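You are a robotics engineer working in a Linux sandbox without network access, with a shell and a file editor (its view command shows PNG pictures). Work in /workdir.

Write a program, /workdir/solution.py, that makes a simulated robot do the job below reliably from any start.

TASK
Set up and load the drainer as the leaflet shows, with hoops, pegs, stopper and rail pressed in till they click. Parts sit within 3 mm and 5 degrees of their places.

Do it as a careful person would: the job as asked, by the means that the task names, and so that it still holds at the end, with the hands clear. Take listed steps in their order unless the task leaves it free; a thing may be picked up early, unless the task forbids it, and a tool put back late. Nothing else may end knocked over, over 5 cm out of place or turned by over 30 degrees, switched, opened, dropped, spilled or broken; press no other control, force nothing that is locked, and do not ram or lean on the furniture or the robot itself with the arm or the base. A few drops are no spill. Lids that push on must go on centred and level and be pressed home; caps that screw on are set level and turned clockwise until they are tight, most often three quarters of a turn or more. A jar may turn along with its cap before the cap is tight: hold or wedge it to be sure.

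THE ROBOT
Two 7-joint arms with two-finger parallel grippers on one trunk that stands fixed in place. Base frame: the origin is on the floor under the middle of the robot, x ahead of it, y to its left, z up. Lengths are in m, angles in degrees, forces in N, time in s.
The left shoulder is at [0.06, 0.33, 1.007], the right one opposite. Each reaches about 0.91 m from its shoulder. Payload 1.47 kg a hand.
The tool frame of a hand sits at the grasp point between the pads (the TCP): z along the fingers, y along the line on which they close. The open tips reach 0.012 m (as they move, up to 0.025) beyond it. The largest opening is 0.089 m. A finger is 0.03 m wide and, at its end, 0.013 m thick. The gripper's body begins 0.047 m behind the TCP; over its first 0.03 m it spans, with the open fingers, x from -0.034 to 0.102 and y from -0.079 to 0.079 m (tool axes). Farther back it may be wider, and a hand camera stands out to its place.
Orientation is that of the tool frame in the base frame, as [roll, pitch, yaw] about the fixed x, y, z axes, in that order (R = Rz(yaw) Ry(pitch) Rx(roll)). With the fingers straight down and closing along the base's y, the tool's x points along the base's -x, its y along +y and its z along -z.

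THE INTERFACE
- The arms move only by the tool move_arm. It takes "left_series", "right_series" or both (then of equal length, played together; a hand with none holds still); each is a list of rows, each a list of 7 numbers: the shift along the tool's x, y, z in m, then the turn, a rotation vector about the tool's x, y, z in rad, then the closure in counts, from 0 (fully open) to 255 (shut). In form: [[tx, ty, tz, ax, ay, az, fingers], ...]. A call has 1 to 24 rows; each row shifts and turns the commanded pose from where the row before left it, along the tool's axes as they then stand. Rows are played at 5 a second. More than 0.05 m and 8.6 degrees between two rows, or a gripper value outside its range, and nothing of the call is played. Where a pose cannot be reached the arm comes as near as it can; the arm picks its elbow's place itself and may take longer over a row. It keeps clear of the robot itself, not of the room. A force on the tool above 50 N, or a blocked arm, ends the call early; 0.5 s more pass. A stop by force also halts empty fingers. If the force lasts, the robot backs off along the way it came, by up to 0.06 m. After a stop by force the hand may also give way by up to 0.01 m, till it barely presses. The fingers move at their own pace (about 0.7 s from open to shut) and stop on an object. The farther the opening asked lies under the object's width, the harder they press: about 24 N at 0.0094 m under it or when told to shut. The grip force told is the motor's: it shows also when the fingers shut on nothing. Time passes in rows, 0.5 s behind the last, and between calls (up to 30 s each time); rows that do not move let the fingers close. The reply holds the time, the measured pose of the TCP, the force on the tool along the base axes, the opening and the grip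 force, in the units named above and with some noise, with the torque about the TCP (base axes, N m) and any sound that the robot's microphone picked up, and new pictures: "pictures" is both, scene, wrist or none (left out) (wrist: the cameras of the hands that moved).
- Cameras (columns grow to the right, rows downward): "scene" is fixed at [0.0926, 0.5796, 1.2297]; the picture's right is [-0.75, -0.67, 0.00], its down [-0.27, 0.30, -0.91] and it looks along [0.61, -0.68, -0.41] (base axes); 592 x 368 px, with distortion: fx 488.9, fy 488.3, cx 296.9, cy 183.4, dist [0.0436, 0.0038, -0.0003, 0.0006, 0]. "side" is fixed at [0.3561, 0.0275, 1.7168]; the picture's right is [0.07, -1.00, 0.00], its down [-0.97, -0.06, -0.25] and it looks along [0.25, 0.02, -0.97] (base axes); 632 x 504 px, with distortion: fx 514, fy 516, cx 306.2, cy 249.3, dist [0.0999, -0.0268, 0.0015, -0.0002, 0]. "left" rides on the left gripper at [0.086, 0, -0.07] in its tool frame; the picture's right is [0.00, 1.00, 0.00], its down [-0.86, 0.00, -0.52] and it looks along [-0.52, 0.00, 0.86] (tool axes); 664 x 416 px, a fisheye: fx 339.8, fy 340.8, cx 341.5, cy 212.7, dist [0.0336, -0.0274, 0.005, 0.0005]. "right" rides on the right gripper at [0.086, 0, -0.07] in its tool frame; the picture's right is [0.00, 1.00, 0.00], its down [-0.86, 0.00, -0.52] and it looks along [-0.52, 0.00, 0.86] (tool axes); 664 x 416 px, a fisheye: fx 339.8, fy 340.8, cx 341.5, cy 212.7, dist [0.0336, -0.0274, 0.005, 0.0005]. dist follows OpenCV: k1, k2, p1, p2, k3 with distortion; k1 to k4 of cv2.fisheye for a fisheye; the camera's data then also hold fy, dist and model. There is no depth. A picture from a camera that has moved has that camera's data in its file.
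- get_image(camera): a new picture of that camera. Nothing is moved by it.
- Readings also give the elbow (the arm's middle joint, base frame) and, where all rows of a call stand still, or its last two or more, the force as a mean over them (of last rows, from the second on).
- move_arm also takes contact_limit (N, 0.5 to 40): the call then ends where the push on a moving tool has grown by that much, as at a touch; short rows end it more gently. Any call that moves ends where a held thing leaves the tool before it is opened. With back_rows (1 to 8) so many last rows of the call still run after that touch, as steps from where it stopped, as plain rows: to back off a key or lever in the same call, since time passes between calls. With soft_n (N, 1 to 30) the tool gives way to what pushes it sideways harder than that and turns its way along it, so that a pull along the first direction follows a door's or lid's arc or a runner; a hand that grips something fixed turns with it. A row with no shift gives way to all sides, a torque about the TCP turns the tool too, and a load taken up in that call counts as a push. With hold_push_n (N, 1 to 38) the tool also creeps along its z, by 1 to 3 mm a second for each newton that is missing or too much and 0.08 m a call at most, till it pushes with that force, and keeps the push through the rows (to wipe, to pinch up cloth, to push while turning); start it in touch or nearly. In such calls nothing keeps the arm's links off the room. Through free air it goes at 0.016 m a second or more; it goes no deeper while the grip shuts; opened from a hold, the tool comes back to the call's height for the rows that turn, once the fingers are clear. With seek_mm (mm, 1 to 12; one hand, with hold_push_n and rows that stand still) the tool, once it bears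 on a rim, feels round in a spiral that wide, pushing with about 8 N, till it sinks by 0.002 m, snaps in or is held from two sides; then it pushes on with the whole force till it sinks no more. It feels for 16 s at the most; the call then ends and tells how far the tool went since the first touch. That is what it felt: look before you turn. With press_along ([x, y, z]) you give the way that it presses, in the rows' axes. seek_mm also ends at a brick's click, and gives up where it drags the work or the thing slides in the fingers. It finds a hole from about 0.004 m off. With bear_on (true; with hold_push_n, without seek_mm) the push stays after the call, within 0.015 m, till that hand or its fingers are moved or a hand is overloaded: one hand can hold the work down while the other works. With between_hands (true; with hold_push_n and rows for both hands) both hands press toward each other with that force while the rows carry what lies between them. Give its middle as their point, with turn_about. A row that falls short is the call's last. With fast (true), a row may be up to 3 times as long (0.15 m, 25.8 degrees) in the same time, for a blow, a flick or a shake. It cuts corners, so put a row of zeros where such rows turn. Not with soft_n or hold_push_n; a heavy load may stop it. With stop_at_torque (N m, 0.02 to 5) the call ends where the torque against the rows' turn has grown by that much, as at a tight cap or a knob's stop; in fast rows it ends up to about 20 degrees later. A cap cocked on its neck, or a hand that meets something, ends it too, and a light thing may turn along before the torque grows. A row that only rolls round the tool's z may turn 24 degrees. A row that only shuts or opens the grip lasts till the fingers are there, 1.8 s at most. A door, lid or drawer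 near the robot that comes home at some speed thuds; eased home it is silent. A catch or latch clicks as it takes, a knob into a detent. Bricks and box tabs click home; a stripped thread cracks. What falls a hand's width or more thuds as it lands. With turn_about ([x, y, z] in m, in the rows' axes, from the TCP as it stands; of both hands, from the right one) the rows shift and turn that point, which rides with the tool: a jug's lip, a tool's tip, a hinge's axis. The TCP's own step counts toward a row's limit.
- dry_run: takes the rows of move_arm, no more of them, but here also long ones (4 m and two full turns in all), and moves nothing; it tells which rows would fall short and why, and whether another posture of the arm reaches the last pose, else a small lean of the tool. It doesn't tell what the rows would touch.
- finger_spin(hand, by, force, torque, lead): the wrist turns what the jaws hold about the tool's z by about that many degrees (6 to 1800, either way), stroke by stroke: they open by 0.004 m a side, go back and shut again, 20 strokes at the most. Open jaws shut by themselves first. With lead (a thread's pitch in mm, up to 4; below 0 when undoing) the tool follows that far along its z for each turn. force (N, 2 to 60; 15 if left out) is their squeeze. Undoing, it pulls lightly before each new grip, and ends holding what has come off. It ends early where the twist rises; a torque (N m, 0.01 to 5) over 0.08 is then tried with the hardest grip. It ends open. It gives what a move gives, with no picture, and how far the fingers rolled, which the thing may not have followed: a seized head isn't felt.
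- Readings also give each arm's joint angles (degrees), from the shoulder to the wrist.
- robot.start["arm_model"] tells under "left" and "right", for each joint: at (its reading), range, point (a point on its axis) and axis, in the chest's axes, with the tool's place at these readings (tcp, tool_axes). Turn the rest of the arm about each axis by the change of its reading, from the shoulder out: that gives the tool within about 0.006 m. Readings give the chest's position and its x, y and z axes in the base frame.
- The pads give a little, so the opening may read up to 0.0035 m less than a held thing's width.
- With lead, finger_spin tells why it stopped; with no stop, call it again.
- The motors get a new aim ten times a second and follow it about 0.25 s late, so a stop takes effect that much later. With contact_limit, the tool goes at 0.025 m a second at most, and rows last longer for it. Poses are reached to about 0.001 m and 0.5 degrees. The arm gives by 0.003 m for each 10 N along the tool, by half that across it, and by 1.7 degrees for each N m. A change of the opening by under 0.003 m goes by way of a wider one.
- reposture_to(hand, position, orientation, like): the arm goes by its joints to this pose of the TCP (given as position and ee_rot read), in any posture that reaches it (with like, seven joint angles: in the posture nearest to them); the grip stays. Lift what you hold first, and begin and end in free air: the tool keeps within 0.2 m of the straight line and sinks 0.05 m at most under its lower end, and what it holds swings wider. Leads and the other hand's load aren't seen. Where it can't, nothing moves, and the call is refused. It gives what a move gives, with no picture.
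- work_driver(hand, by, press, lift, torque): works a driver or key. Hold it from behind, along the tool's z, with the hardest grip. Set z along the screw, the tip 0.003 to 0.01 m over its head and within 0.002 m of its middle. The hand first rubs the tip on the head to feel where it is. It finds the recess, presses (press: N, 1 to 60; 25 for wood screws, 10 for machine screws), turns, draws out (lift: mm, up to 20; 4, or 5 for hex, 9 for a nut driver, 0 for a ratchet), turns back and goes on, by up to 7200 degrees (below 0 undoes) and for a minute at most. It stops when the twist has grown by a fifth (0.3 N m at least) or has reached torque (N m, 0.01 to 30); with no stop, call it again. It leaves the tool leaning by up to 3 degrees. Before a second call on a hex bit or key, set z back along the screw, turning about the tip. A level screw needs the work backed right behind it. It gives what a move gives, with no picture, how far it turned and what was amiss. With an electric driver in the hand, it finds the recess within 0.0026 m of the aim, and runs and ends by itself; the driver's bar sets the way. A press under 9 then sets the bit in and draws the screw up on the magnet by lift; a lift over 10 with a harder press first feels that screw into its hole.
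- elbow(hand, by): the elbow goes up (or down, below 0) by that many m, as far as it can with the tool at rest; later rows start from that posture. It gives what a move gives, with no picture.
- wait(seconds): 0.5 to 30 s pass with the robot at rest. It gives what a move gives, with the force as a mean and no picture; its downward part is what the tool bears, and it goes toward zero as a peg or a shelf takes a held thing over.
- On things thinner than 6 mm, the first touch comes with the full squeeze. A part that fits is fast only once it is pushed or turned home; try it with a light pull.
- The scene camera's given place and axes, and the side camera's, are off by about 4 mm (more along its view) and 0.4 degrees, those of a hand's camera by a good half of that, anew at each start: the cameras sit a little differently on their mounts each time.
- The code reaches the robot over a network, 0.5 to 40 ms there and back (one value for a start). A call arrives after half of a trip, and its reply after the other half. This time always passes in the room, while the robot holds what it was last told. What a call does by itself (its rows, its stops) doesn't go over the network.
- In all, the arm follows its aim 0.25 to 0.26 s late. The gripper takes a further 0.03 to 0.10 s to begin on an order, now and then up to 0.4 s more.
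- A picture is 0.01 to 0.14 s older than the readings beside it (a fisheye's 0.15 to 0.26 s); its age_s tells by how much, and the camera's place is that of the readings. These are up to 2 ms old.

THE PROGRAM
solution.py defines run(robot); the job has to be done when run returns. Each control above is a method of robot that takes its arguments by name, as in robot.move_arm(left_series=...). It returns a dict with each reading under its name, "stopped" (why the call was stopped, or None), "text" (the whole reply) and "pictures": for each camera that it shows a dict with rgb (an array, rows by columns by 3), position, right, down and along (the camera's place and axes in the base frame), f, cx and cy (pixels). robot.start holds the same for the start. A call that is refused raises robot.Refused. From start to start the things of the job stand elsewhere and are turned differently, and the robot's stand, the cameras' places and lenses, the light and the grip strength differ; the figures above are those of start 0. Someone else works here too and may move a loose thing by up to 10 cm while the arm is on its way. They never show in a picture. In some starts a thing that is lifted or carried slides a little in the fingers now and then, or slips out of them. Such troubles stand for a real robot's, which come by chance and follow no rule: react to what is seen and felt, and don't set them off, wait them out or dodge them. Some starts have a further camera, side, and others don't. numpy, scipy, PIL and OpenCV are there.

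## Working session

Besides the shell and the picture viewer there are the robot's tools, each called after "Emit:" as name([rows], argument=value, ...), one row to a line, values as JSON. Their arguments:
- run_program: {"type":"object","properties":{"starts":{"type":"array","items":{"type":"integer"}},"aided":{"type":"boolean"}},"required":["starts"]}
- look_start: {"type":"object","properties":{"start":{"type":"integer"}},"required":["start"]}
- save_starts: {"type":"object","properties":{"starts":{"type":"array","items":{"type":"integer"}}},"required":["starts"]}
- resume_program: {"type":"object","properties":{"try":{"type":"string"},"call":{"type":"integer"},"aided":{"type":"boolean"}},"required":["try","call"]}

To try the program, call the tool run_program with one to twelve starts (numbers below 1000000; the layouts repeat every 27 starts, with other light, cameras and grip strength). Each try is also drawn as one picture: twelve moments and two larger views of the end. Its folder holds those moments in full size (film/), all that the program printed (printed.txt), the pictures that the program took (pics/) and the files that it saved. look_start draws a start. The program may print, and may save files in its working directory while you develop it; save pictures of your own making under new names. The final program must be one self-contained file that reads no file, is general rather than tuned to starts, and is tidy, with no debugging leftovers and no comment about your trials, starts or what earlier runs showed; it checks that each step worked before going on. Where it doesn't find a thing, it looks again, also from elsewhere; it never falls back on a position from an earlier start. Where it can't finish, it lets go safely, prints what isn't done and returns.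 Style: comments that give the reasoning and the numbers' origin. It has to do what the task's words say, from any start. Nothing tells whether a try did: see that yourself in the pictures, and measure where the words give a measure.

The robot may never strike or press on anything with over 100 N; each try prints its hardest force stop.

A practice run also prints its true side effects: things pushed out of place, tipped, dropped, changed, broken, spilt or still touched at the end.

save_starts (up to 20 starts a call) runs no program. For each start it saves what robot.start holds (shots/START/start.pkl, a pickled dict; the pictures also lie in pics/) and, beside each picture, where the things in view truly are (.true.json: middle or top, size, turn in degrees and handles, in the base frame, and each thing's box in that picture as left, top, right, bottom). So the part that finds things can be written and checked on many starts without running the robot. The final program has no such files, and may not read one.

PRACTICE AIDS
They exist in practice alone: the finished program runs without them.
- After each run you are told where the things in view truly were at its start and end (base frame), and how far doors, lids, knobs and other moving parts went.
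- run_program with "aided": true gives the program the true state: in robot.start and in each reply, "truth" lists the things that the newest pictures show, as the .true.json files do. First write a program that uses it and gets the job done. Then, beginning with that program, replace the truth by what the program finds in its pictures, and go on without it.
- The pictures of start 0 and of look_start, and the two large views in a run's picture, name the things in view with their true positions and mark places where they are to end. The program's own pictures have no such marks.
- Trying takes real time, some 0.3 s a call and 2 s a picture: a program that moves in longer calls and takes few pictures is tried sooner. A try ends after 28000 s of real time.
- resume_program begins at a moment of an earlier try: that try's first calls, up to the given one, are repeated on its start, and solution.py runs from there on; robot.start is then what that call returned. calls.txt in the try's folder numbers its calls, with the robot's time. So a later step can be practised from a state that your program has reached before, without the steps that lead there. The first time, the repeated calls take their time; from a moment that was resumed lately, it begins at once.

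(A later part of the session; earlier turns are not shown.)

```bash
cd /workdir && sed -n 260,520p src/6_job.py; cat mk.py dbg.py
```

```text
        return holder @ step.place, step.entry @ holder[:3, :3].T

    def fetch(self, thing, grip):
        """Look at the thing once more from close by, then grip it."""
        arm, planned = grip.arm, thing.pose
        self.travel(arm, hover_over(thing.pose @ inverse(grip.hold)), grip.posture)
        arm.jaws(grip.width + grip.spare)
        views = self.look(arm)
        if not self.still_there(thing, views):
            arm.jaws(1)
            self.find_again(thing)
            raise Trouble(f"the {thing.kind.name} was not where it had been")
        self.audit(views, thing)
        tool = thing.pose @ inverse(grip.hold)
        if thing.misfit(planned)[0] > 4 * MM or thing.misfit(planned)[1] > 6:
            raise Trouble(f"the {thing.kind.name} has shifted")
        touched = arm.feel(tool @ at(z=-BACK_OFF)) or arm.feel(tool @ at(z=-4 * MM)) or arm.steady(tool, 0.8 * MM)
        if touched and apart(arm.pose, tool)[0] > 2.5 * MM:
            self.leave(arm)
            raise Trouble(f"the hand met something on its way to the {thing.kind.name}")
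        arm.jaws(0)
        # The pads give, so the opening may read up to 3.5 mm under the part's width.
        if not max(grip.width - 4 * MM, 1.2 * MM) < arm.width < grip.width + 3 * MM:
            arm.jaws(grip.width + grip.spare)
            self.leave(arm)
            raise Trouble(f"the fingers did not close well on the {thing.kind.name}")
        self.holders.pop(thing, None)
        arm.take(thing, grip.hold)
        # Holders are up to 8 mm deep and fit closely, so the thing is eased out.
        arm.move(line(arm.aim, shifted(arm.aim, 12 * MM * EZ), 4.1 * MM))

    def leave(self, arm):
        back = arm.pose @ at(z=-BACK_OFF)
        arm.move(np.concatenate([line(arm.pose, back, 9 * MM), line(back, shifted(back, RISE * EZ), 0.025)]))

    def watch(self, arm):
        """Bring the other arm to where its camera sees what this one holds; gives the arms that look."""
        thing, observer = arm.load, self.other(arm)
        points = apply(thing.pose, thing.shape.points[::len(thing.shape.points) // 60])
        # A slide or a turn between the pads shows best from along the line on which they close.
        cost, tool, posture = self.vantage(observer, points, thing, lambda rays: 4 * (1 - np.abs(rays @ arm.pose[:3, 1])))
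        if np.isfinite(cost) and apart(observer.pose, tool)[0] > MM:
            self.travel(observer, tool, posture)
        return [arm, observer]

    def find_in_hand(self, arm, views):
        """Find out how the held thing sits; tells whether it could be made out.

        The pads fix it along the line on which they close, but it can slide and turn between them.
        """
        thing, axes = arm.load, arm.pose[:3, :3]
        pads = arm.pose @ at(z=0.015)
        lever = thing.middle - pads[:3, 3]
        near, far = (doubt((shift, 0.7, shift), (turn / 2, turn, turn / 2), axes, lever)
                     for shift, turn in ((0.8, 1.0), (3, 4)))
        slid = [shifted(pads @ about(EY, turn) @ inverse(pads) @ thing.pose, -drop * MM * EZ)
                for drop, turn in ((0, 0), (7, 0), (0, 9), (0, -9), (14, 0), (4, 20), (4, -20))]
        seen = self.confirm(thing, views, [(thing.pose, near, 8)] + [(place, far, 18) for place in slid])
        arm.hold = inverse(arm.pose) @ thing.pose
        return seen

    def measure(self, arm, step, lookers):
        """Find the held thing in the fingers, and its holder."""
        holder, views = self.holder_of(step), self.look(*lookers)
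        if not self.find_in_hand(arm, views):
            raise Trouble(f"the {step.kind.name} cannot be made out in the hand")
        if not self.still_there(holder, views):
            self.find_again(holder)
            raise Trouble(f"the {holder.kind.name} is not where it had been")

    def height_left(self, arm, step):
        return arm.load.pose[2, 3] - self.goal_of(step)[0][2, 3]

    def lower(self, arm, step, aside):
        """Aim the held thing and let it down till it bears; tells whether it got to its seat."""
        goal, entry = self.goal_of(step)
        final = shifted(arm.load.twin_of(goal) @ inverse(arm.hold), aside * goal[:3, 1])
        for offset in entry[1:]:
            if arm.feel(shifted(final, offset + 2 * MM * EZ)):
                return False
        if arm.steady(shifted(final, entry[-1]), step.within):
            return False
        # Short rows where it enters and where it lands, for the arm stops 0.25 s late.
        top = entry[-1][2] / MM
        heights = top - np.r_[np.arange(1, 9, 1.2), np.arange(11, 120, 3.5)]
        heights = np.r_[heights[heights > 5], np.arange(4, -7, -1.5)] * MM
        arm.play(shifted(arm.aim, (heights[:, None] - top * MM) * EZ), contact_limit=2.5)
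        if step.clicks and self.height_left(arm, step) > SEATED:
            # It stands on the socket's rim. A harder push than this would turn it between the pads.
            arm.command(np.zeros((5, 6)), hold_push_n=4, seek_mm=3, press_along=(-arm.pose[2, :3]).tolist())
        return self.height_left(arm, step) < SEATED

    def press(self, arm):
        """Press the held part home; tells whether it clicked. It takes 8 to 10 N, and slips at 20."""
        for force in (13, 18):
            if not self.clicked():
                arm.play(line(arm.aim, shifted(arm.aim, -0.028 * EZ), 2.5 * MM), contact_limit=force)
        return self.clicked()

    def clicked(self):
        """Whether the last sound was the snap of a part going home, not the pop of one coming out."""
        return self.heard.rfind("snap") > self.heard.rfind("pop")

    def set_down(self, arm, step):
        """Set the held thing down in the place over which it is; gives the arms that saw it."""
        lookers, self.heard = self.watch(arm), ""
        for aside in (0, 0, 0.7, -0.7, 1.4, -1.4):
            self.measure(arm, step, lookers)
            above = arm.pose
            if self.lower(arm, step, aside * MM) and (not step.clicks or self.press(arm)):
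                break
            arm.move(line(arm.aim, shifted(arm.aim, (above - arm.aim)[2, 3] * EZ), 0.01))
            arm.move(line(arm.aim, above, 0.01))
        else:
            raise Trouble(f"the {step.kind.name} will not go into its place")
        arm.let_go(arm.width + SPARE_TO_LEAVE)
        self.leave(arm)
        return lookers

    def check(self, thing, step, views):
        """Measure a part in its place against the task's 3 mm and 5 degrees."""
        holder = self.holder_of(step)
        self.still_there(holder, views)
        goal = thing.twin_of(self.goal_of(step)[0])
        near = doubt(0.4, 0.4) if step.clicks else doubt((1.5, 1.5, 0.7), 1.5)
        if not self.confirm(thing, views, [(goal, near, 8), (thing.pose, doubt(3, 3), 16), (goal, doubt(6, 6), 24)]):
            self.find_again(thing)
        distance, angle = thing.misfit(self.goal_of(step)[0])
        if thing not in self.things or distance > 3 * MM or angle > 5:
            raise Trouble(f"the {thing.kind.name} is {distance / MM:.1f} mm and {angle:.0f} degrees off its place")
        self.holders[thing], step.part = holder, thing
        print(f"{thing.kind.name}: in place, {distance / MM:.1f} mm and {angle:.1f} degrees off")

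    def free_places(self, kind, stances, count):
        """Poses in which a thing can rest on the board with the most room round it."""
        spots = self.board.pose @ pose(place=lattice(np.arange(-0.26, 0.27, 0.02), np.arange(-0.08, 0.03, 0.02), (0,)))
        others = [t for t in self.things if t.kind is not kind or t in self.holders]
        points = np.vstack([apply(t.pose, t.shape.points) for t in others])
        points = points[points[:, 2] > self.board.pose[2, 3] + 3 * MM]
        room = np.array([np.linalg.norm(points[:, :2] - spot[:2, 3], axis=1).min() for spot in spots])
        places = []
        for _ in range(count):
            spot = spots[np.argmax(room)]
            room[apart(spots, spot)[0] < 0.08] = 0
            places += [spot @ about(EZ, heading) @ stance for stance in stances for heading in range(0, 360, 30)]
        return np.array(places)

    def pick_up(self, step):
        """Take the part for a step in a grip that will do for its place; gives the arm, if it holds it."""
        goal, entry = self.goal_of(step)
        loose = [t for t in self.all_of(step.kind) if t not in self.holders] or [self.seek(step.kind)]
        if not loose[0]:
            raise Trouble(f"no {step.kind.name} is to be seen")
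        plans = {thing: self.plan(thing, goal @ step.kind.twins, entry[0]) for thing in loose}
        plans = {thing: grip for thing, grip in plans.items() if grip}
        if not plans:
            return self.turn_round(loose[0], step)
        thing = min(plans, key=lambda t: plans[t].cost)
        self.fetch(thing, plans[thing])
        return plans[thing].arm

    def do(self, step):
        """One try at a step."""
        arm = next((arm for arm in self.arms if arm.load), None) or self.pick_up(step)
        if not arm:
            return
        thing, (goal, entry) = arm.load, self.goal_of(step)
        self.carry(arm, goal @ step.kind.twins, entry[0])
        lookers = self.set_down(arm, step)
        if step.clicks and not self.clicked():
            raise Trouble(f"the {thing.kind.name} has come unclicked")
        self.check(thing, step, self.look(*lookers))

    def turn_round(self, thing, step):
        """No single grip serves both ends: lay the thing down so that one does."""
        goal, entry = self.goal_of(step)
        places, lies = self.free_places(thing.kind, thing.kind.stances[:2], 2), thing.pose
        extra = np.full(len(places), np.inf)
        for i, place in enumerate(places):
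            thing.pose = place
            if gaps(thing.shape, shifted(place, 5 * MM * EZ)[None], self.obstacles(thing), 4 * MM)[0] >= 4 * MM:
                onward = self.plan(thing, goal @ step.kind.twins, entry[0])
                extra[i] = onward.cost if onward else np.inf
        thing.pose = lies
        grip = self.plan(thing, places, 0.022 * EZ, extra)
        if not grip:
            raise Trouble(f"no grip on the {thing.kind.name} is within reach")
        self.fetch(thing, grip)
        self.lay_down(grip.arm, places[extra < extra.min() + 2])

    def lay_down(self, arm, places):
        """Put the held thing on the board, in the easiest of the places."""
        place = self.carry(arm, places, 0.025 * EZ)
        self.find_in_hand(arm, self.look(*self.watch(arm)))
        final = arm.load.twin_of(place) @ inverse(arm.hold)
        arm.feel(shifted(final, 0.015 * EZ)) or arm.feel(shifted(final, -0.01 * EZ))
        arm.let_go(arm.width + SPARE_TO_LEAVE)
        self.leave(arm)

    def recover(self, patience):
        """Find what a hand has lost, and lay down what it has held through more troubles than patience."""
        for arm in self.arms:
            thing = arm.load
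            if thing and arm.has_lost_it():
                arm.let_go(arm.width)
                arm.play(line(arm.aim, shifted(arm.aim, 0.05 * EZ)))
                self.find_again(thing)
            elif thing and arm.troubles > patience:
                self.lay_down(arm, self.free_places(thing.kind, thing.kind.stances[:2], 3))

    def work(self):
        self.survey()
        for step in self.steps:
            for _ in range(5):
                try:
                    if not step.part:
                        self.recover(1)
                        self.do(step)
                except Trouble as trouble:
                    print(f"{step.kind.name}: {trouble}")
                    for arm in self.arms:
                        arm.troubles += 1
            if not step.part:
                return

    def finish(self):
        self.recover(-1)
        for arm in self.arms:
            self.park(arm)


def run(robot):
    job = Job(robot)
    for stage in (job.work, job.finish):
        try:
            stage()
        except Trouble as trouble:
            print(trouble)
    undone = [step.kind.name for step in job.steps if not step.part]
    print("Not done: " + ", ".join(undone) if undone else "The drainer is set up and loaded.")
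import sys,glob
src=''.join(open(f).read() for f in sorted(glob.glob('/workdir/src/[0-9]_*.py')))
if len(sys.argv)>1 and sys.argv[1]=='final': pass
else:
    src+=open('/workdir/dbg.py').read()
    src+='\nONLY=[%s]'%__import__('os').environ.get('ONLY','')
    src+='\nRESUME=%r\n'%((('/workdir/runs/'+sys.argv[1],int(sys.argv[2])) if len(sys.argv)>2 else None),)
compile(src,'s','exec'); open('/workdir/solution.py','w').write(src)


# ======== development harness (not part of the final program)
import pickle, time, traceback, os
np.set_printoptions(precision=2, suppress=True, linewidth=220)
LOG = open('log.txt', 'w', buffering=1)
def log(*a): print(*a, file=LOG)
KINDS = {k.name: k for k in (TRAY, PARTS_BOARD, SURROUNDINGS, HOOPS, PEGS, STOPPERS, RAILS, CUPS, DIVIDERS, SAUCERS, GLASSES)}
TRUE = {'drainer base': 'base', 'saucer hoop': 'hoop', 'orange peg': 'peg', 'black drain stopper': 'stopper', 'steel rail': 'rail',
        'hooked cutlery cup': 'cup', 'cup divider': 'divider', 'saucer': 'saucer', 'amber tea glass': 'glass'}
class Spy:
    def __init__(s, robot):
        s.r, s.start, s.Refused, s.n, s.t, s.truth, s.last = robot, robot.start, robot.Refused, 0, 0, None, None
    def __getattr__(s, name):
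        def call(**kw):
            s.n += 1
            try: r = getattr(s.r, name)(**kw)
            except s.Refused as e:
                log('  #%d %s REFUSED %s' % (s.n, name, e)); raise
            s.t = r.get('time_s', s.t); s.last = r
            if r.get('pictures'): s.truth = r.get('truth')
            h = kw.get('hand') or ('left' if 'left_series' in kw else 'right')
            opt = {k: (np.round(v, 2).tolist()) for k, v in kw.items() if k in ('contact_limit', 'hold_push_n', 'seek_mm', 'soft_n')}
            e = ''
            if name == 'move_arm' and not r['stopped']:
                rows = np.array(kw[h + '_series']); A = functools.reduce(np.matmul, pose(spin(rows[:, 3:6]), rows[:, :3]), JOB[0].arms[h == 'right'].aim)
                e = 'e%s' % ((r[h + '_position'] - A[:3, 3]) * 1e3).round(1)
            stop = r['stopped'] or ''
            if 'changed by as much' in stop: stop = 'TOUCH' + stop.split()[3]
            log('  #%d t%.0f %s n%d %s p%s %s F%s w%.1f %s %s' % (s.n, s.t, h[0] + ('' if name == 'move_arm' else ' ' + name), len(kw.get(h + '_series', ())), ' '.join(k[0] + str(v) for k, v in opt.items()), (np.array(r[h + '_position']) * 1e3).round(1), e,
                np.array(r[h + '_contact_force']).round().astype(int), r[h + '_gripper_width'] * 1e3, stop[:110], ' '.join(l for l in r['text'].splitlines() if l.startswith(('heard', 'note', 'seek')))))
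            return r
        return call
def err(job, thing):
    T = [t for t in (job.robot.truth or []) if TRUE.get(t['name']) == thing.kind.name]
    if not T: return ''
    t = min(T, key=lambda t: np.linalg.norm(thing.middle - t['centre']))
    return 'err%s tilt %.1f/%s' % (((thing.middle - t['centre']) * 1e3).round(1), angle_between(thing.pose[:3, 2], EZ), t.get('tilt', 0))
def state(job):
    ix = lambda t: job.things.index(t) if t in job.things else None
    return dict(n=job.robot.n, things=[(t.kind.name, t.pose) for t in job.things], room=[t.pose for t in job.room],
                holders=[(ix(a), ix(b)) for a, b in job.holders.items()], parts=[ix(s.part) for s in job.steps],
                arms=[dict(mount=a.mount, closure=a.closure, load=ix(a.load), hold=a.hold, gripped=getattr(a, 'gripped', 0), pose=a.pose, joints=a.joints, width=a.width) for a in job.arms])
def restore(job, S):
    job.things = [Thing(KINDS[k], p) for k, p in S['things']]; job.room = [Thing(SURROUNDINGS, p) for p in S['room']]
    get = lambda i: None if i is None else job.things[i]
    job.board = (job.all_of(PARTS_BOARD) or [None])[0]; job.holders = {get(a): get(b) for a, b in S['holders'] if a is not None and b is not None}
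    for s, i in zip(job.steps, S['parts']): s.part = get(i)
    for a, d in zip(job.arms, S['arms']): a.__dict__.update(d); a.load = get(d['load'])
def wrap(cls, name, before=None, after=None):
    old = getattr(cls, name)
    def new(s, *a, **k):
        if before: before(s, *a)
        t0 = time.process_time(); r = old(s, *a, **k)
        if after: after(s, r, time.process_time() - t0, *a)
        return r
    setattr(cls, name, new)
def _look(job, views, dt, *arms):
    pickle.dump(dict(state=state(job), truth=job.robot.truth, views=[(v.arm.side, cv2.imencode('.png', job.robot.last['pictures'][v.arm.side]['rgb'])[1]) for v in views]),
                open('look%03d.pkl' % job.robot.n, 'wb'))
wrap(Mover, 'look', after=_look)
def _conf(job, r, dt, thing, views, guesses):
    if views and job.robot.n > 0 and thing in job.things:
        F = traces([thing], views, job.things)
        log('      %s %s match %.2f tint %.2f n%s moved %s %.1fdeg %s cpu %.1f' % ('fit' if r else 'NOFIT', thing.kind.name, match(F), tint(thing, views, job.things), [round(f.weight.sum()) for f in F], ((thing.middle - apply(guesses[0][0], thing.shape.middle)) * 1e3).round(1), apart(guesses[0][0], thing.pose)[1], err(job, thing), dt))
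wrap(Finder, 'confirm', after=_conf)
_fit = fit
def fit(doubts, views, scene, window=10, arms=()):
    first = {t: t.middle for t in doubts}; R = {t: t.pose for t in doubts}; found = _fit(doubts, views, scene, window, arms)
    if arms:
        for t in doubts: log('      fit %s w%d match %.2f n%s moved %s %.1fdeg %s' % (t.kind.name, window, match(found), [round(f.weight.sum()) for f in found], ((t.middle - first[t]) * 1e3).round(1), apart(R[t], t.pose)[1], err(JOB[0], t)))
    return found
VERBOSE, JOB = [True], [None]
def quiet(*a): VERBOSE[0] = False
def loud(job, r, dt, *a):
    VERBOSE[0] = True
    if isinstance(r, list):
        for t in r: log('   found', t.kind.name, (t.middle * 1e3).round(1), err(job, t), 'cpu %.1f' % dt)
        if not r: log('   no', a[0].name, 'cpu %.1f' % dt)
def _admit(job, r, dt, cands, views, count):
    log('   admit', cands[0][1].kind.name if cands else '', np.sort([m for m, t in cands])[::-1][:5], *['%s %s' % ((t.middle * 1e3).round(1), err(job, t)) for t in r])
wrap(Finder, 'admit', after=_admit)
def _do(job, step):
    pickle.dump(state(job), open('state%03d.pkl' % job.robot.n, 'wb')); log('== step', job.steps.index(step), step.kind.name, 'call', job.robot.n, 't%.0f' % job.robot.t)
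wrap(Job, 'do', _do)
wrap(Job, 'fetch', lambda job, thing, g: log('   fetch %s %s cost %.1f w%.0f+%.0f z%s x%s' % (thing.kind.name, g.arm.side, g.cost, g.width * 1e3, g.spare * 1e3, (thing.pose @ inverse(g.hold))[:3, 2], (thing.pose @ inverse(g.hold))[:3, 0])))
wrap(Job, 'lower', after=lambda job, r, dt, arm, step, *a: log('   lower', r, 'left %.1f' % (job.height_left(arm, step) * 1e3)))
wrap(Job, 'watch', after=lambda job, r, dt, arm: log('   watch', len(r), (r[-1].pose @ r[-1].mount)[:3, 3] - arm.load.middle, 'cpu %.1f' % dt))
wrap(Job, 'press', after=lambda job, r, dt, *a: log('   press', r))
_print = print
def print(*a, **k):
    _print(*a, **k)
    if 'file' not in k: _print('>>', *a, file=LOG)
_run = run
_init = Job.__init__
def _new_init(job, robot):
    JOB[0] = job
    if RESUME:
        now = robot.start; robot.start = pickle.load(open(RESUME[0] + '/start.pkl', 'rb')); _init(job, robot)
        S = pickle.load(open(RESUME[0] + '/state%03d.pkl' % RESUME[1], 'rb')); restore(job, S); robot.n = S['n']
        for a in job.arms: a.read(now)
        job.survey = lambda: None
    else: _init(job, robot)
    if ONLY: job.steps[:] = [job.steps[i] for i in ONLY]
    pickle.dump(robot.start, open('start.pkl', 'wb'))
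Job.__init__ = _new_init
def run(robot):
    try: _run(Spy(robot))
    except Exception:
        log(traceback.format_exc()); raise
    log('cpu %.0f' % time.process_time())
```

```bash
cd /workdir && cat rep.py dev.py ed.py; cat sim.py; ls runs
```

```text
from dev import *
np.set_printoptions(precision=2,suppress=True,linewidth=220)
KINDS = {k.name: k for k in (TRAY, PARTS_BOARD, SURROUNDINGS, HOOPS, PEGS, STOPPERS, RAILS, CUPS, DIVIDERS, SAUCERS, GLASSES)}
_d=open('/workdir/dbg.py').read(); exec(_d[_d.index('def restore'):_d.index('def wrap')])
class R0:
    class Refused(Exception): pass
def load(run,n,job=None):
    run=glob.glob('/workdir/runs/'+run+'*')[0] if not os.path.isdir('/workdir/runs/'+run) else '/workdir/runs/'+run
    if job is None:
        r=R0(); r.start=pickle.load(open(run+'/start.pkl','rb')); job=Job(r)
    f=run+'/look%03d.pkl'%n
    if not os.path.exists(f):
        restore(job,pickle.load(open(run+'/state%03d.pkl'%n,'rb'))); return job,[],None
    d=pickle.load(open(f,'rb')); restore(job,d['state'])
    V=[]
    for side,png in d['views']:
        rgb=cv2.imdecode(png,1); v=View(rgb,job.arms[side=='right'],job.hands()); v.rgb=rgb; V.append(v)
    return job,V,d['truth']
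def looks(run): return sorted(int(f.split('look')[-1][:-4]) for f in glob.glob('/workdir/runs/'+run+'/look*.pkl'))
def overlay(view,found,k=2,gain=1.0,crop=None):
    im=cv2.resize(np.clip(view.rgb*gain,0,255).astype(np.uint8),None,fx=k,fy=k,interpolation=cv2.INTER_CUBIC)
    for t in found:
        if t.view is not view: continue
        for p,a in zip(t.pixels,t.agreement()):
            q=np.round((p+0.5)*k-0.5).astype(int); cv2.circle(im,tuple(q),1 if k>=2 else 0,(0,255,0) if a>0.5 else (255,0,255),-1)
    if crop is not None:
        c=np.clip(view.project(crop[0]).astype(int),crop[1],(664-crop[1],416-crop[1])); im=im[(c[1]-crop[1])*k:(c[1]+crop[1])*k,(c[0]-crop[1])*k:(c[0]+crop[1])*k]
    return im
def truly(thing,truth):
    T=[t for t in true_things(truth or []) if t.kind is thing.kind]
    return min(T,key=lambda t:np.linalg.norm(t.middle-thing.middle)) if T else None
if __name__=='__main__':
    ims=[]
    for a in sys.argv[2:]:
        j,V,tr=load(sys.argv[1],int(a))
        F=traces([t for t in j.things if t is not j.board],V,j.things)
        ims+=[overlay(v,F,1 if len(sys.argv)>4 else 2) for v in V]
    save('a.png',tile(ims,3 if len(sys.argv)>4 else 2))
def views_of(run,ns,last=None):
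    job,_,_=load(run,last or ns[-1]); mounts=[a.mount for a in job.arms]; V=[]
    for n in ns:
        _,v,tr=load(run,n,job); V+=v
    load(run,last or ns[-1],job)
    return job,V
def survey_of(run):
    L=looks(run); job,V=views_of(run,L[:8],L[8]); return job,V
import sys,glob,pickle,time,types,os
import numpy as np, cv2
def build(extra=''):
    src=''.join(open(f).read() for f in sorted(glob.glob('/workdir/src/[0-9]_*.py')))
    return src+extra
exec(compile(build(),'sol','exec'))
def save(name,rgb): cv2.imwrite('/workdir/v/'+name,np.ascontiguousarray(np.clip(rgb,0,255).astype(np.uint8)[...,::-1]))
class FArm:
    def __init__(s,n): s.name=n; s.mount=np.eye(4)
class FThing:
    def __init__(s,name,shape,pose_): s.name,s.shape,s.pose=name,shape,pose_
    @property
    def middle(s): return apply(s.pose,s.shape.middle)
SH={'drainer base':BASE,'brown parts board':BOARD,'saucer hoop':HOOP,'orange peg':PEG,'black drain stopper':STOPPER,'steel rail':RAIL,'hooked cutlery cup':CUP,'cup divider':DIVIDER,'saucer':SAUCER,'amber tea glass':GLASS}
KD={n:[k for k in (TRAY,PARTS_BOARD,HOOPS,PEGS,STOPPERS,RAILS,CUPS,DIVIDERS,SAUCERS,GLASSES) if k.shape is sh][0] for n,sh in SH.items()}
def true_pose(t):
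    sh=SH[t['name']]; tilt=t.get('tilt',0); T=about(EZ,t['yaw'])
    if t['name']=='cup divider': T=T@about(EX,tilt)
    elif t['name']=='saucer': T=T@about(EY,tilt)
    T=shifted(T,np.array(t['centre'])-apply(T,sh.middle))
    return T
def true_things(tr):
    out=[]
    for t in tr:
        if t['name'] in SH and not any(o.name==t['name'] and np.linalg.norm(o.c-t['centre'])<0.01 for o in out):
            o=Thing(KD[t['name']],true_pose(t)); o.name=t['name']; o.c=np.array(t['centre']); o.t=t; out.append(o)
    return out
def load_survey(f):
    d=pickle.load(open(f,'rb')); arms={h:FArm(h) for h in('left','right')}
    V=[]
    for i,v in enumerate(d['views']):
        a=arms[v['hand']]; a.pose=pose(v['R'],v['p']); c=v['pic']
        if i<2: a.mount=inverse(a.pose)@pose(spin(spin_of(np.column_stack([c[k] for k in('right','down','along')]))),c['position'])
        V.append(View(c,a,[(hand_shape(round(v['w']*1000)),a.pose)]))
    return d,arms,V
def overlay(view,found,k=2,gain=1.0):
    im=cv2.resize(np.clip(view.lens['rgb']*gain,0,255).astype(np.uint8),None,fx=k,fy=k,interpolation=cv2.INTER_CUBIC)
    for t in found:
        if t.view is not view: continue
        for p,a in zip(t.pixels,t.agreement()):
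            q=np.round((p+0.5)*k-0.5).astype(int); cv2.circle(im,tuple(q),0 if k<4 else 1,(0,255,0) if a>0.5 else (255,0,255),-1)
    return im
def tile(ims,cols):
    h=max(i.shape[0] for i in ims); w=max(i.shape[1] for i in ims); rows=-(-len(ims)//cols); out=np.zeros((rows*h,cols*w,3),np.uint8)
    for n,i in enumerate(ims): out[n//cols*h:n//cols*h+i.shape[0],n%cols*w:n%cols*w+i.shape[1]]=i
    return out

def edge_stats(data,shape,round_=False):
    """data: list of traces of that shape. Displacement of each edge line, in the part's frame (mm)."""
    from collections import defaultdict
    G=defaultdict(list)
    for t in data:
        k=np.argmax(t.strength*np.exp(-0.5*(t.offsets/1.5)**2),1); i=np.arange(len(k)); o=t.offsets[i,k]; w=(t.strength*np.exp(-0.5*(t.offsets/2.0)**2))[i,k]
        sl=t.slope@t.T[:3,:3]*MM
        for c,oo,ww,s_,tw in zip(t.chosen,o,w,sl,t.weight):
            p=shape.points[c]*1000; a=shape.along[c]
            if round_:
                r=np.hypot(*p[:2]); key=('side',round(p[2]/20)*20) if shape.smooth[c] else ('r%.1f'%r if 0 else 'r%d'%round(r),'z%.1f'%p[2]); J=[s_[:2]@p[:2]/r,s_[2]]
            else:
                ax=np.argmax(np.abs(a))
                if abs(a[ax])<0.999: continue
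                oth=[j for j in range(3) if j!=ax]; key=tuple('%s%.1f'%('xyz'[j],p[j]) for j in oth); J=s_[oth]
            G[key].append((*J,oo,ww,tw))
    for key in sorted(G,key=str):
        A=np.array(G[key]); w=A[:,3]*A[:,4]
        if A[:,4].sum()<15: continue
        H=(A[:,:2].T*w)@A[:,:2]+np.eye(2)*0.02*w.sum(); x=np.linalg.solve(H,(A[:,:2].T*w)@A[:,2])
        print('   ',key,'n %d seen %.2f'%(A[:,4].sum(),w.sum()/A[:,4].sum()),x.round(2),'sd',np.sqrt(np.diag(np.linalg.inv(H))*w.sum()).round(1))
def sub(p,old,new):
    p='/workdir/src/'+[f for f in __import__('os').listdir('/workdir/src') if f.startswith(str(p))][0] if isinstance(p,int) else p
    s=open(p).read(); assert s.count(old)==1,(s.count(old),old); open(p,'w').write(s.replace(old,new))
def span(p,start,end,new):
    p='/workdir/src/'+[f for f in __import__('os').listdir('/workdir/src') if f.startswith(str(p))][0] if isinstance(p,int) else p
    s=open(p).read(); assert s.count(start)==1,(s.count(start),start); i=s.index(start); k=s.index(end,i+1) if end else len(s); open(p,'w').write(s[:i]+new+s[k:])
"""Kinematic stand-in for the robot: checks that plans exist and how long they take."""
from dev import *
import json
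np.set_printoptions(precision=2,suppress=True,linewidth=200)
def layout(s):
    T=[]
    for f in glob.glob(f'/workdir/shots/{s}/pics/*.true.json'):
        d=json.load(open(f)); T+=d if isinstance(d,list) else d['things']
    S=true_things(T)
    if not any(t.kind is PARTS_BOARD for t in S):
        y=[t for t in S if t.kind is RAILS][0].c[1]+0.185; b=Thing(PARTS_BOARD,at(0.656,y,0.752)@about(EZ,-90)); S.append(b)
    b=[t for t in S if t.kind is PARTS_BOARD][0]; b.pose=at(*b.pose[:2,3],0.752)@about(EZ,-90)
    return S
class Fake:
    class Refused(Exception): pass
    def __init__(s,n):
        s.start=pickle.load(open(f'/workdir/shots/{n}/start.pkl','rb')); s.k={h:Arm(s,h,lambda r:0) for h in('left','right')}; s.t=0; s.rep=0; s.job=None; s.worst=1
        for a in s.k.values(): a.pose=a.forward(a.joints)[0]
    def reply(s,stop=None,text=''):
        r=dict(stopped=stop,text=text,pictures=s.start['pictures'])
        for h,a in s.k.items():
            r[h+'_position']=a.pose[:3,3]; r[h+'_ee_rot']=Rotation.from_matrix(a.pose[:3,:3]).as_euler('xyz',degrees=True); r[h+'_joint angles']=np.degrees(a.joints); r[h+'_gripper_width']=a.width
        return r
    def move_arm(s,pictures=None,contact_limit=None,**kw):
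        text=''; stop=None
        for h,a in s.k.items():
            rows=kw.get(h+'_series')
            if rows is None: continue
            assert len(rows)<=24
            for r in rows:
                assert np.linalg.norm(r[:3])<=0.05 and np.degrees(np.linalg.norm(r[3:6]))<=8.6,r
                if contact_limit==13: text='heard: snap'; break
                if contact_limit==2.5 and s.left(h)<0.0005: stop='touch'; break
                a.pose=a.pose@pose(spin(r[3:6]),r[:3]); a.joints,ok=a.solve(a.pose,a.joints,5); s.t+=0.2
                if not ok or (a.joints<a.limits[:,0]).any() or (a.joints>a.limits[:,1]).any(): print('   !! short',h,np.degrees(a.joints))
                s.z=getattr(s,'z',0)+r[2]
                A=s.job.arms[h=='right']
                if A.load: A.load.pose=a.pose@A.hold
                s.worst=min(s.worst,a.distance_to(s.k['left' if h=='right' else 'right'],a.joints))
            a.width=s.w if r[6]==255 else 0.0888-0.000349*r[6]
        s.t+=0.5
        return s.reply(stop,text)
    def left(s,h): A=s.job.arms[h=='right']; return s.job.height_left(A,s.job.cur)
    def reposture_to(s,hand,position,orientation,like):
        a=s.k[hand]; a.pose=pose(Rotation.from_euler('xyz',orientation,degrees=True).as_matrix(),position); a.joints,ok=a.solve(a.pose,np.radians(like),20); s.t+=5; s.rep+=1
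        if not ok or np.isinf(a.strain(a.joints)): print('   !! reposture',np.degrees(a.joints),ok)
        return s.reply()
class SJ(Job):
    def calibrate(s,a,b):
        s.things=layout(s.n); s.board=s.all_of(PARTS_BOARD)[0]; s.room=[Thing(SURROUNDINGS,s.board.pose)]; return True
    def candidates(s,*a): return []
    def confirm(s,*a): return True
    def audit(s,*a): pass
    def lower(s,arm,step,aside): s.cur=step; return Job.lower(s,arm,step,aside)
    def fetch(s,thing,grip):
        s.robot.w=grip.width; Job.fetch(s,thing,grip); a=grip.arm
        s.note='%s %s cost %.1f w%.0f+%.0f tool z%s x%s q%s'%(thing.kind.name,a.side,grip.cost,grip.width*1e3,grip.spare*1e3,a.pose[:3,2],a.pose[:3,0],np.degrees(a.joints).round().astype(int))
    def find_in_hand(s,*a): pass
    def measure(s,arm,step,lookers):
        o=lookers[-1]; ray=(o.pose@o.mount)[:3,3]-arm.load.middle
        if V: print('  ',s.note,'-> z',arm.pose[:3,2],'x',arm.pose[:3,0],np.degrees(arm.joints).round().astype(int),'obs',len(lookers),ray,'%.2f'%abs(unit(ray)@arm.pose[:3,1]),'t%.0f'%s.robot.t,'rep',s.robot.rep)
        s.costs.append(s.note.split()[0][:3]+s.note.split()[1][0].upper()+s.note.split()[3]+('' if len(lookers)==2 else '!'))
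    def check(s,thing,step,views): s.holders[thing],step.part=s.holder_of(step),thing
if __name__=='__main__':
    V=len(sys.argv)==2
    for n in map(int,sys.argv[1:]):
        t0=time.time(); r=Fake(n); j=SJ(r); r.job=j; j.n=n; j.costs=[]
        try: j.work(); j.finish()
        except Trouble as e: print('TROUBLE',e)
        print(n,'done',sum(bool(s.part) for s in j.steps),'t %.0f rep %d cpu %.0f arms %.3f'%(r.t,r.rep,time.time()-t0,r.worst),*j.costs,flush=True)
003_start11
004_start0
005_start21
006_start21
007_start0
008_start0
009_start28
009_start31
009_start33
009_start35
009_start36
009_start37
009_start38
009_start39
009_start40
009_start44
009_start50
009_start53
010_start0
011_start0
012_start0
012_start1
012_start3
012_start5
013_start0
014_start0
015_start0
016_start0
017_start0
018_start0
018_start1
018_start3
018_start5
019_start0
019_start1
019_start3
019_start5
```

```bash
cd /workdir/runs && for s in 0 5; do echo "=========== $s"; sed -n '/== step 1 cup/,$p' 019_start$s/log.txt | head -75 | cut -c1-210; done
```

```text
=========== 0
== step 1 cup call 44 t119
   fetch cup right cost 1.0 w57+12 z[-0.04  0.17 -0.98] x[-0.29  0.94  0.18]
  #45 t126 r n19  p[ 712.1 -289.3  908.6] e[-1.   0.2  0.3] F[0 0 0] w11.9  
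  #46 t127 r n2  p[ 712.1 -289.3  908.7] e[-1.   0.2  0.4] F[ 0 -1 -1] w69.0  
  #47 t128 r n1  p[ 712.1 -289.3  908.7] e[-1.   0.2  0.4] F[0 0 0] w69.0  
      fit cup match 0.67 tint 0.56 n[78] moved [ 0.1  0.9 -0. ] 0.6deg err[ 1.2  0.5 -0.8] tilt 0.3/0 cpu 0.4
  #48 t131 r n10 c3.0 p[ 713.  -287.3  864.4] e[-0.8  1.2  1.1] F[1 0 1] w69.0  
  #49 t132 r n5 c3.0 p[ 712.3 -285.   843.7] e[-0.5 -0.1  1.1] F[-1  1  0] w69.0  
  #50 t133 r n1 c3.0 p[ 711.6 -284.   839.1] e[-1.   0.2  0.4] F[-1  0  0] w69.0  
  #51 t134 r n1 c3.0 p[ 711.7 -283.9  839.4] e[-0.9  0.3  0.7] F[ 0  0 -1] w69.0  
  #52 t134 r n1 c3.0 p[ 713.  -283.7  838.7] e[0.4 0.5 0. ] F[-1  0  1] w69.0  
  #53 t135 r n1 c3.0 p[ 712.9 -283.4  838.5] e[ 0.3  0.8 -0.2] F[-1  1  1] w69.0  
  #54 t136 r n1 c3.0 p[ 712.4 -284.9  838.9] e[-0.2 -0.7  0.2] F[-1  1 -1] w69.0  
  #55 t137 r n2  p[ 712.  -284.6  839.1] e[-0.6 -0.4  0.4] F[ 0 -1  0] w57.4  
  #56 t138 r n3  p[ 713.4 -284.7  850.5] e[ 0.8 -0.5 -0.2] F[ 0  1 -1] w57.4  
  #57 t143 l n19  p[ 421.5  421.4 1049. ] e[ 1.5  1.4 -1. ] F[-1  0 -1] w88.8  
  #58 t148 r n24  p[ 713.9 -100.7  999.7] e[-0.7 -0.6 -0.8] F[ 0  0 -2] w57.4  
  #59 t150 r n6  p[713.9 -89.9 910.6] e[-0.8 -0.   1.1] F[0 0 0] w57.4  
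  #60 t155 l n19  p[666.9  80.2 972.5] e[ 1.7  1.  -0.8] F[0 0 0] w88.8  
   watch 2 [-0.05  0.28  0.11] cpu 1.0
  #61 t156 l n1  p[666.7  80.3 972.6] e[ 1.5  1.1 -0.7] F[0 0 0] w88.8  
      fit cup match 0.56 tint 0.39 n[129, 42] moved [ 0.9 -1.   0. ] 1.0deg err[ 1.3 -0.9 -0.2] tilt 1.0/1 cpu 2.7
      fit rail match 0.68 tint 0.63 n[29, 26] moved [ 0.3 -0.2 -0.1] 1.0deg err[ 0.2 -0.5 -0.3] tilt 0.6/0 cpu 0.4
  #62 t160 r n3 c3.0 p[ 714.  -101.2  905.6] e[-0.3 -0.8  0.2] F[ 0 -1  0] w56.7  
  #63 t161 r n1 c3.0 p[ 714.9 -100.6  904. ] e[ 0.6 -0.2  0.6] F[0 0 0] w56.7  
  #64 t165 r n19 c2.5 p[ 714.2 -100.1  875.2]  F[0 1 0] w56.7 TOUCH16 heard: pop
   lower True left 1.8
  #65 t166 r n2  p[ 713.3 -100.8  875.3] e[-0.9 -0.7  0.1] F[0 0 0] w64.5  
  #66 t168 r n5  p[ 708.9 -101.5  944.6] e[ 0.1 -0.8 -0.3] F[ 0  0 -1] w64.5  
  #67 t169 l n1  p[666.7  80.3 972.6] e[ 1.5  1.1 -0.7] F[0 0 0] w88.8  
      fit rail match 0.53 tint 0.01 n[15, 18] moved [ 5.2 -3.6 -0.3] 6.8deg err[  5.4 -11.1  -1.6] tilt 6.7/8 cpu 0.8
      NOFIT cup match 0.28 tint 0.59 n[81, 51] moved [-5.6  4.1  4.4] 6.8deg err[ 2.  -9.1  2.7] tilt 0.6/10 cpu 1.0
  #68 t174 r n5  p[ 708.7 -103.2  944.4] e[-0.3 -1.6  0.2] F[0 0 1] w64.5  
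  #69 t175 r n1  p[ 708.7 -103.2  944.3] e[-0.3 -1.6  0.1] F[ 0  1 -1] w64.5  
  #70 t182 r n16  p[ 421.2 -423.3 1051.5] e[ 1.2 -3.3  1.5] F[0 1 0] w64.5  
  #71 t184 l n10  p[664.  -55.1 903.1] e[ 2.   1.4 -1.8] F[0 1 0] w88.8  
  #72 t185 l n1  p[663.9 -55.2 903.2] e[ 1.9  1.3 -1.7] F[0 0 0] w88.8  
  #73 t193 l n22  p[ 618.9 -144.1  873.7] e[1.6 1.5 1.3] F[ 0 -1  0] w88.8  
  #74 t193 l n1  p[ 618.5 -144.3  872.9] e[1.2 1.3 0.5] F[0 0 0] w88.8  
   admit cup [0 0 0 0 0]
  #75 t227 l n14  p[646.1 -29.2 899. ] e[ 2.9  1.5 -2. ] F[-1 -1  0] w88.8  
  #76 t228 l n1  p[645.6 -29.3 899.5] e[ 2.4  1.4 -1.5] F[0 0 0] w88.8  
  #77 t234 l n15  p[689.   83.7 888.8] e[ 2.7  1.8 -0.5] F[ 0 -1  0] w88.8  
  #78 t234 l n1  p[689.   83.6 888.7] e[ 2.7  1.7 -0.6] F[ 0  0 -1] w88.8  
  #79 t240 r reposture_to n0  p[ 494.5 -127.6 1050.5]  F[ 0 -1 -1] w64.5  
  #80 t243 r n10  p[617.3 -71.  851. ] e[ 1.4 -0.2 -0.6] F[0 0 0] w64.5  
  #81 t243 r n1  p[617.2 -70.9 851.1] e[ 1.3 -0.1 -0.5] F[0 0 0] w64.5  
   admit cup [0 0 0 0 0]
  #82 t276 l n8  p[554.4  52.6 908.5] e[ 0.2  1.1 -1.5] F[0 0 0] w88.8  
  #83 t276 l n1  p[554.5  52.6 908.5] e[ 0.3  1.1 -1.5] F[0 1 0] w88.8  
  #84 t284 r n15  p[ 420.2 -419.9 1050.8] e[0.2 0.1 0.8] F[-1  0 -1] w64.5  
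  #85 t288 l n17  p[ 421.5  420.9 1048.2] e[ 1.5  0.9 -1.8] F[-1 -1 -1] w88.8  
  #86 t291 r reposture_to n0  p[ 434.2  -29.9 1050.4]  F[0 0 0] w64.5  
  #87 t294 r n9  p[465.4  -5.6 859.9] e[ 1.7  0.3 -2.7] F[-1  0 -1] w64.5  
  #88 t294 r n1  p[465.4  -5.6 860.1] e[ 1.7  0.3 -2.5] F[-1  0 -1] w64.5  
  #89 t304 r n24  p[ 426.1 -357.  1020.8] e[-0.9 -0.8  0. ] F[-1 -1  0] w64.5  
  #90 t306 r n6  p[ 419.8 -420.6 1051. ] e[-0.2 -0.6  1. ] F[-1  0  0] w64.5  
  #91 t310 l n17  p[562.  -24.3 921.3] e[ 2.2  0.9 -0.3] F[0 0 0] w88.8  
  #92 t310 l n1  p[561.9 -24.2 921. ] e[ 2.1  1.  -0.6] F[ 0 -1  0] w88.8  
   admit cup [0 0 0 0 0]
  #93 t343 l n10  p[ 652.  -230.7  898.9] e[ 1.2  0.2 -0.8] F[ 0 -1  0] w88.8  
  #94 t344 l n1  p[ 652.1 -230.6  899.1] e[ 1.3  0.3 -0.6] F[ 0 -1  0] w88.8  
  #95 t351 r n19  p[ 690.7 -362.   889.1] e[ 0.3 -0.5  1.4] F[ 1  0 -1] w64.5  
  #96 t352 r n1  p[ 690.5 -361.9  889.1] e[ 0.1 -0.4  1.4] F[1 1 0] w64.5  
  #97 t359 l n22  p[ 423.3  421.5 1047.4] e[ 3.3  1.5 -2.6] F[0 0 0] w88.8  
  #98 t363 r n17  p[ 604.5 -275.5  862. ] e[ 0.9  0.5 -0.6] F[ 0 -1  1] w64.5  
  #99 t364 r n1  p[ 604.  -276.   862.1] e[ 0.4  0.  -0.5] F[ 0  0 -1] w64.5  
   admit cup [0.5  0.5  0.5  0.47 0.47] [ 816.1 -167.1  804.9] err[101.1 -75.1 -24.1] tilt 96.8/10
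>> cup: the cup is 114.3 mm and 117 degrees off its place
== step 1 cup call 99 t364
   fetch cup right cost 3.2 w74+12 z[ 0.56  0.67 -0.49] x[ 0.52 -0.74 -0.42]
  #100 t399 r n20  p[ 797.4 -220.5  869.4] e[ 1.7 -0.   1.3] F[ 0  0 -1] w64.5  
  #101 t401 r n2  p[ 797.1 -219.6  868.3] e[1.4 0.9 0.2] F[0 1 0] w86.5  
  #102 t401 r n1  p[ 797.1 -219.7  868.3] e[1.4 0.8 0.2] F[0 1 0] w86.5  
      NOFIT cup match 0.21 tint 0.50 n[96] moved [0. 0. 0.] 0.0deg err[101.1 -75.1 -24.1] tilt 96.8/10 cpu 0.3
=========== 5
== step 1 cup call 44 t115
   fetch cup right cost 0.5 w57+12 z[ 0.   -0.18 -0.98] x[ 0.07 -0.98  0.18]
  #45 t121 r n16  p[ 621.4 -297.6  910.3] e[-0.4 -1.1  1.3] F[ 0  1 -1] w11.9  
  #46 t122 r n2  p[ 621.5 -297.6  910.3] e[-0.3 -1.1  1.3] F[0 0 0] w69.2  
  #47 t123 r n1  p[ 621.5 -297.6  910.3] e[-0.3 -1.1  1.3] F[0 1 0] w69.2  
      fit cup match 0.69 tint 0.37 n[79] moved [-0.2  0.3  0. ] 0.4deg err[-1.6 -0.7 -0.1] tilt 0.8/0 cpu 0.4
  #48 t126 r n9 c3.0 p[ 621.2 -296.8  865.5] e[-0.4 -0.6  1.5] F[0 0 0] w68.5  
  #49 t128 r n5 c3.0 p[ 621.3 -300.5  844.4] e[-0.3 -0.5  1. ] F[ 0  0 -1] w69.3  
  #50 t128 r n1 c3.0 p[ 620.5 -300.8  840. ] e[-1.2 -0.1  0.6] F[-1  0  0] w69.0  
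  #51 t129 r n1 c3.0 p[ 621.5 -301.2  840.1] e[-0.2 -0.5  0.7] F[0 0 0] w69.0  
  #52 t131 r n2  p[ 621.8 -300.8  840.5] e[ 0.1 -0.1  1.1] F[ 0 -1  3] w57.3  
  #53 t132 r n3  p[ 621.8 -301.3  851.6] e[ 0.1 -0.6  0.2] F[ 0  0 -1] w57.3  
  #54 t137 l n20  p[ 419.6  418.1 1050.6] e[-0.4 -1.9  0.6] F[0 1 0] w88.6  
  #55 t142 r n24  p[ 713.8 -140.5  978.1] e[-0.6 -0.6 -0.5] F[ 0  0 -1] w56.9  
  #56 t143 r n3  p[ 715.3 -141.7  909.9] e[ 0.9 -1.8  0.2] F[ 0  0 -1] w56.9  
  #57 t149 l n20  p[671.2  22.7 972.9] e[-1.2 -1.4  0.3] F[0 0 0] w88.6  
   watch 2 [-0.05  0.28  0.11] cpu 1.2
  #58 t150 l n1  p[671.1  22.9 972.9] e[-1.3 -1.2  0.3] F[ 0  0 -1] w88.6  
      fit cup match 0.63 tint 0.45 n[124, 42] moved [-0.7 -0.6 -4.3] 0.2deg err[-0.3 -0.7 -0.7] tilt 0.3/0 cpu 2.8
      fit rail match 0.73 tint 0.00 n[29, 26] moved [-0.1 -0.4 -0. ] 0.6deg err[-0.4 -0.2 -0.2] tilt 0.4/0 cpu 0.4
  #59 t154 r n3 c3.0 p[ 717.  -150.9  911. ] e[ 1.8 -0.3  1. ] F[ 1 -1  0] w56.9  
  #60 t155 r n1 c3.0 p[ 715.9 -151.   908.3] e[ 0.7 -0.4  0.3] F[ 0  0 -2] w56.9  
  #61 t156 r n1 c3.0 p[ 715.3 -151.4  908.2] e[ 0.1 -0.8  0.2] F[0 0 0] w56.9  
  #62 t157 r n1 c3.0 p[ 715.1 -150.2  907.8] e[-0.1  0.4 -0.2] F[2 1 0] w56.9  
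  #63 t160 r n19 c2.5 p[ 714.5 -150.1  879.6]  F[1 0 0] w56.9 TOUCH16 
   lower True left 1.6
  #64 t162 r n2  p[ 714.5 -150.1  879.6] e[0. 0. 0.] F[-1  0  0] w64.2  
  #65 t163 r n5  p[ 709.2 -149.1  950.8] e[-1.1  0.8  1.6] F[0 1 0] w64.2  
  #66 t164 l n1  p[671.1  22.9 972.9] e[-1.3 -1.2  0.3] F[ 0  0 -1] w88.6  
      fit rail match 0.69 tint 0.00 n[16, 20] moved [ 0.  -0.3 -0.2] 0.6deg err[-0.3 -0.6 -0.4] tilt 0.7/0 cpu 0.5
      fit cup match 0.70 tint 0.51 n[79, 52] moved [-0.5  1.   0.9] 0.9deg err[-0.7 -0.7 -0.4] tilt 1.4/2 cpu 1.4
>> cup: in place, 1.4 mm and 0.9 degrees off
== step 2 divider call 66 t164
   fetch divider right cost 8.8 w27+12 z[-0.03  0.03 -1.  ] x[ 0.82 -0.57 -0.04]
  #67 t197 r n12  p[ 588.1 -359.7  849.4] e[ 0.3 -0.2 -1.2] F[-1  0  1] w64.2  
  #68 t198 r n2  p[ 588.3 -359.6  849.4] e[ 0.5 -0.1 -1.2] F[0 0 0] w39.0  
  #69 t199 r n1  p[ 588.3 -359.6  849.5] e[ 0.5 -0.1 -1.1] F[0 0 0] w39.0  
      fit divider match 0.77 tint 0.65 n[23] moved [ 0.2 -0.4 -0.2] 0.6deg err[ 0.  -0.6  0.5] tilt 86.9/87 cpu 0.3
  #70 t202 r n9 c3.0 p[ 588.3 -360.9  805.4] e[ 0.6 -1.5 -0.5] F[ 0 -1  0] w39.0  
  #71 t203 r n5 c3.0 p[ 588.1 -359.   784. ] e[ 0.9 -0.  -1. ] F[0 0 0] w39.0  
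  #72 t204 r n1 c3.0 p[ 588.4 -360.1  780.7] e[ 1.3 -1.2 -0.3] F[0 1 0] w39.0  
  #73 t205 r n1 c3.0 p[ 586.7 -359.3  781. ] e[-0.4 -0.4  0. ] F[0 0 0] w39.0  
  #74 t206 r n2  p[ 586.4 -359.4  781.2] e[-0.7 -0.5  0.2] F[0 0 1] w28.3  
  #75 t207 r n3  p[ 586.8 -359.5  792.3] e[-0.3 -0.6 -0.7] F[0 1 0] w28.3  
>> divider: there is no way to carry the divider
== step 2 divider call 75 t207
  #76 t213 r n24  p[ 655.7 -217.5 1012.1] e[-0.7 -0.4 -0.2] F[ 1  0 -1] w28.3  
  #77 t216 r n10  p[ 692.7 -141.9  993.6] e[-0.8 -0.7  0.2] F[ 0 -1  0] w28.3  
   watch 2 [-0.05  0.28  0.04] cpu 0.7
  #78 t217 l n1  p[671.3  23.2 972.9] e[-1.1 -0.9  0.3] F[0 0 0] w88.6  
      fit divider match 0.81 tint 0.27 n[21, 18] moved [0.5 0.2 0.3] 1.0deg err[-0.4  0.1 -0.1] tilt 1.1/1 cpu 0.4
      fit cup match 0.72 tint 0.69 n[4, 51] moved [ 0.1 -0.4 -0.1] 2.1deg err[-0.6 -1.1 -0.5] tilt 1.7/2 cpu 0.5
  #79 t220 r n3 c3.0 p[ 692.3 -140.8  980.6] e[-0.4  0.9 -0.6] F[0 0 0] w28.3  
  #80 t220 r n1 c3.0 p[ 692.4 -142.3  979.4] e[-0.3 -0.6  0.2] F[ 0  1 -1] w28.3  
  #81 t221 r n1 c3.0 p[ 692.4 -142.2  979.5] e[-0.3 -0.5  0.3] F[0 0 1] w28.3  
  #82 t222 r n1 c3.0 p[ 692.4 -142.3  979.7] e[-0.3 -0.6  0.5] F[-1  0  0] w28.3  
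  #83 t222 r n1 c3.0 p[ 692.4 -142.2  979.7] e[-0.3 -0.5  0.5] F[ 0  0 -1] w28.3  
  #84 t223 r n1 c3.0 p[ 692.5 -141.1  978.9] e[-0.2  0.6 -0.3] F[-1  0  0] w28.3  
  #85 t224 r n1 c3.0 p[ 692.6 -141.3  979.1] e[-0.1  0.4 -0.1] F[ 0 -1  1] w28.3  
  #86 t229 r n24 c2.5 p[ 693.5 -142.4  911.6] e[ 0.8 -0.7 -0.6] F[ 0 -1  0] w28.3  heard: pop
  #87 t231 r n11 c2.5 p[ 692.4 -141.7  894.4]  F[0 0 0] w28.3 TOUCH8 
   lower True left 1.2
  #88 t233 r n2  p[ 692.9 -142.3  894.1] e[ 0.5 -0.6 -0.3] F[-1  0  0] w35.3  
  #89 t234 r n5  p[ 667.8 -143.   941.2] e[-0.2 -0.3 -0.2] F[0 0 0] w35.3  
  #90 t235 l n1  p[671.3  23.1 972.9] e[-1.1 -1.   0.3] F[0 0 1] w88.6  
      NOFIT cup match 0.37 tint 0.49 n[45, 47] moved [0. 0. 0.] 0.0deg err[  0.4 -10.1   1.5] tilt 1.7/10 cpu 0.9
      NOFIT divider match 0.18 tint 0.26 n[15, 7] moved [-0.9  2.3  1.2] 0.4deg err[ 0.2 -9.1  2.7] tilt 1.8/10 cpu 0.5
  #91 t243 l n5  p[670.2  22.8 973.1] e[-1.1 -0.3  0.2] F[0 0 0] w88.6  
  #92 t244 l n1  p[670.2  22.9 973.1] e[-1.1 -0.2  0.2] F[0 0 0] w88.6  
  #93 t254 r n24  p[ 433.1 -408.2 1044. ] e[ 2.3 -0.3 -1.3] F[0 0 0] w35.3  
  #94 t256 r n3  p[ 421.8 -421.  1048.9] e[ 1.8 -1.  -1.1] F[ 0 -1  0] w35.3  
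  #95 t261 l n24  p[ 636.  -161.4  961.1] e[-1.2 -1.  -0.3] F[-1  0  0] w88.6  
  #96 t262 l n1  p[ 636.  -161.3  961. ] e[-1.2 -0.9 -0.4] F[0 0 1] w88.6  
  #97 t270 l n23  p[ 602.1 -142.3  860.9] e[-0.5 -0.9 -1.2] F[ 0 -1  0] w88.6  
  #98 t271 l n1  p[ 602.1 -142.3  861. ] e[-0.5 -0.9 -1.1] F[0 0 0] w88.6  
```

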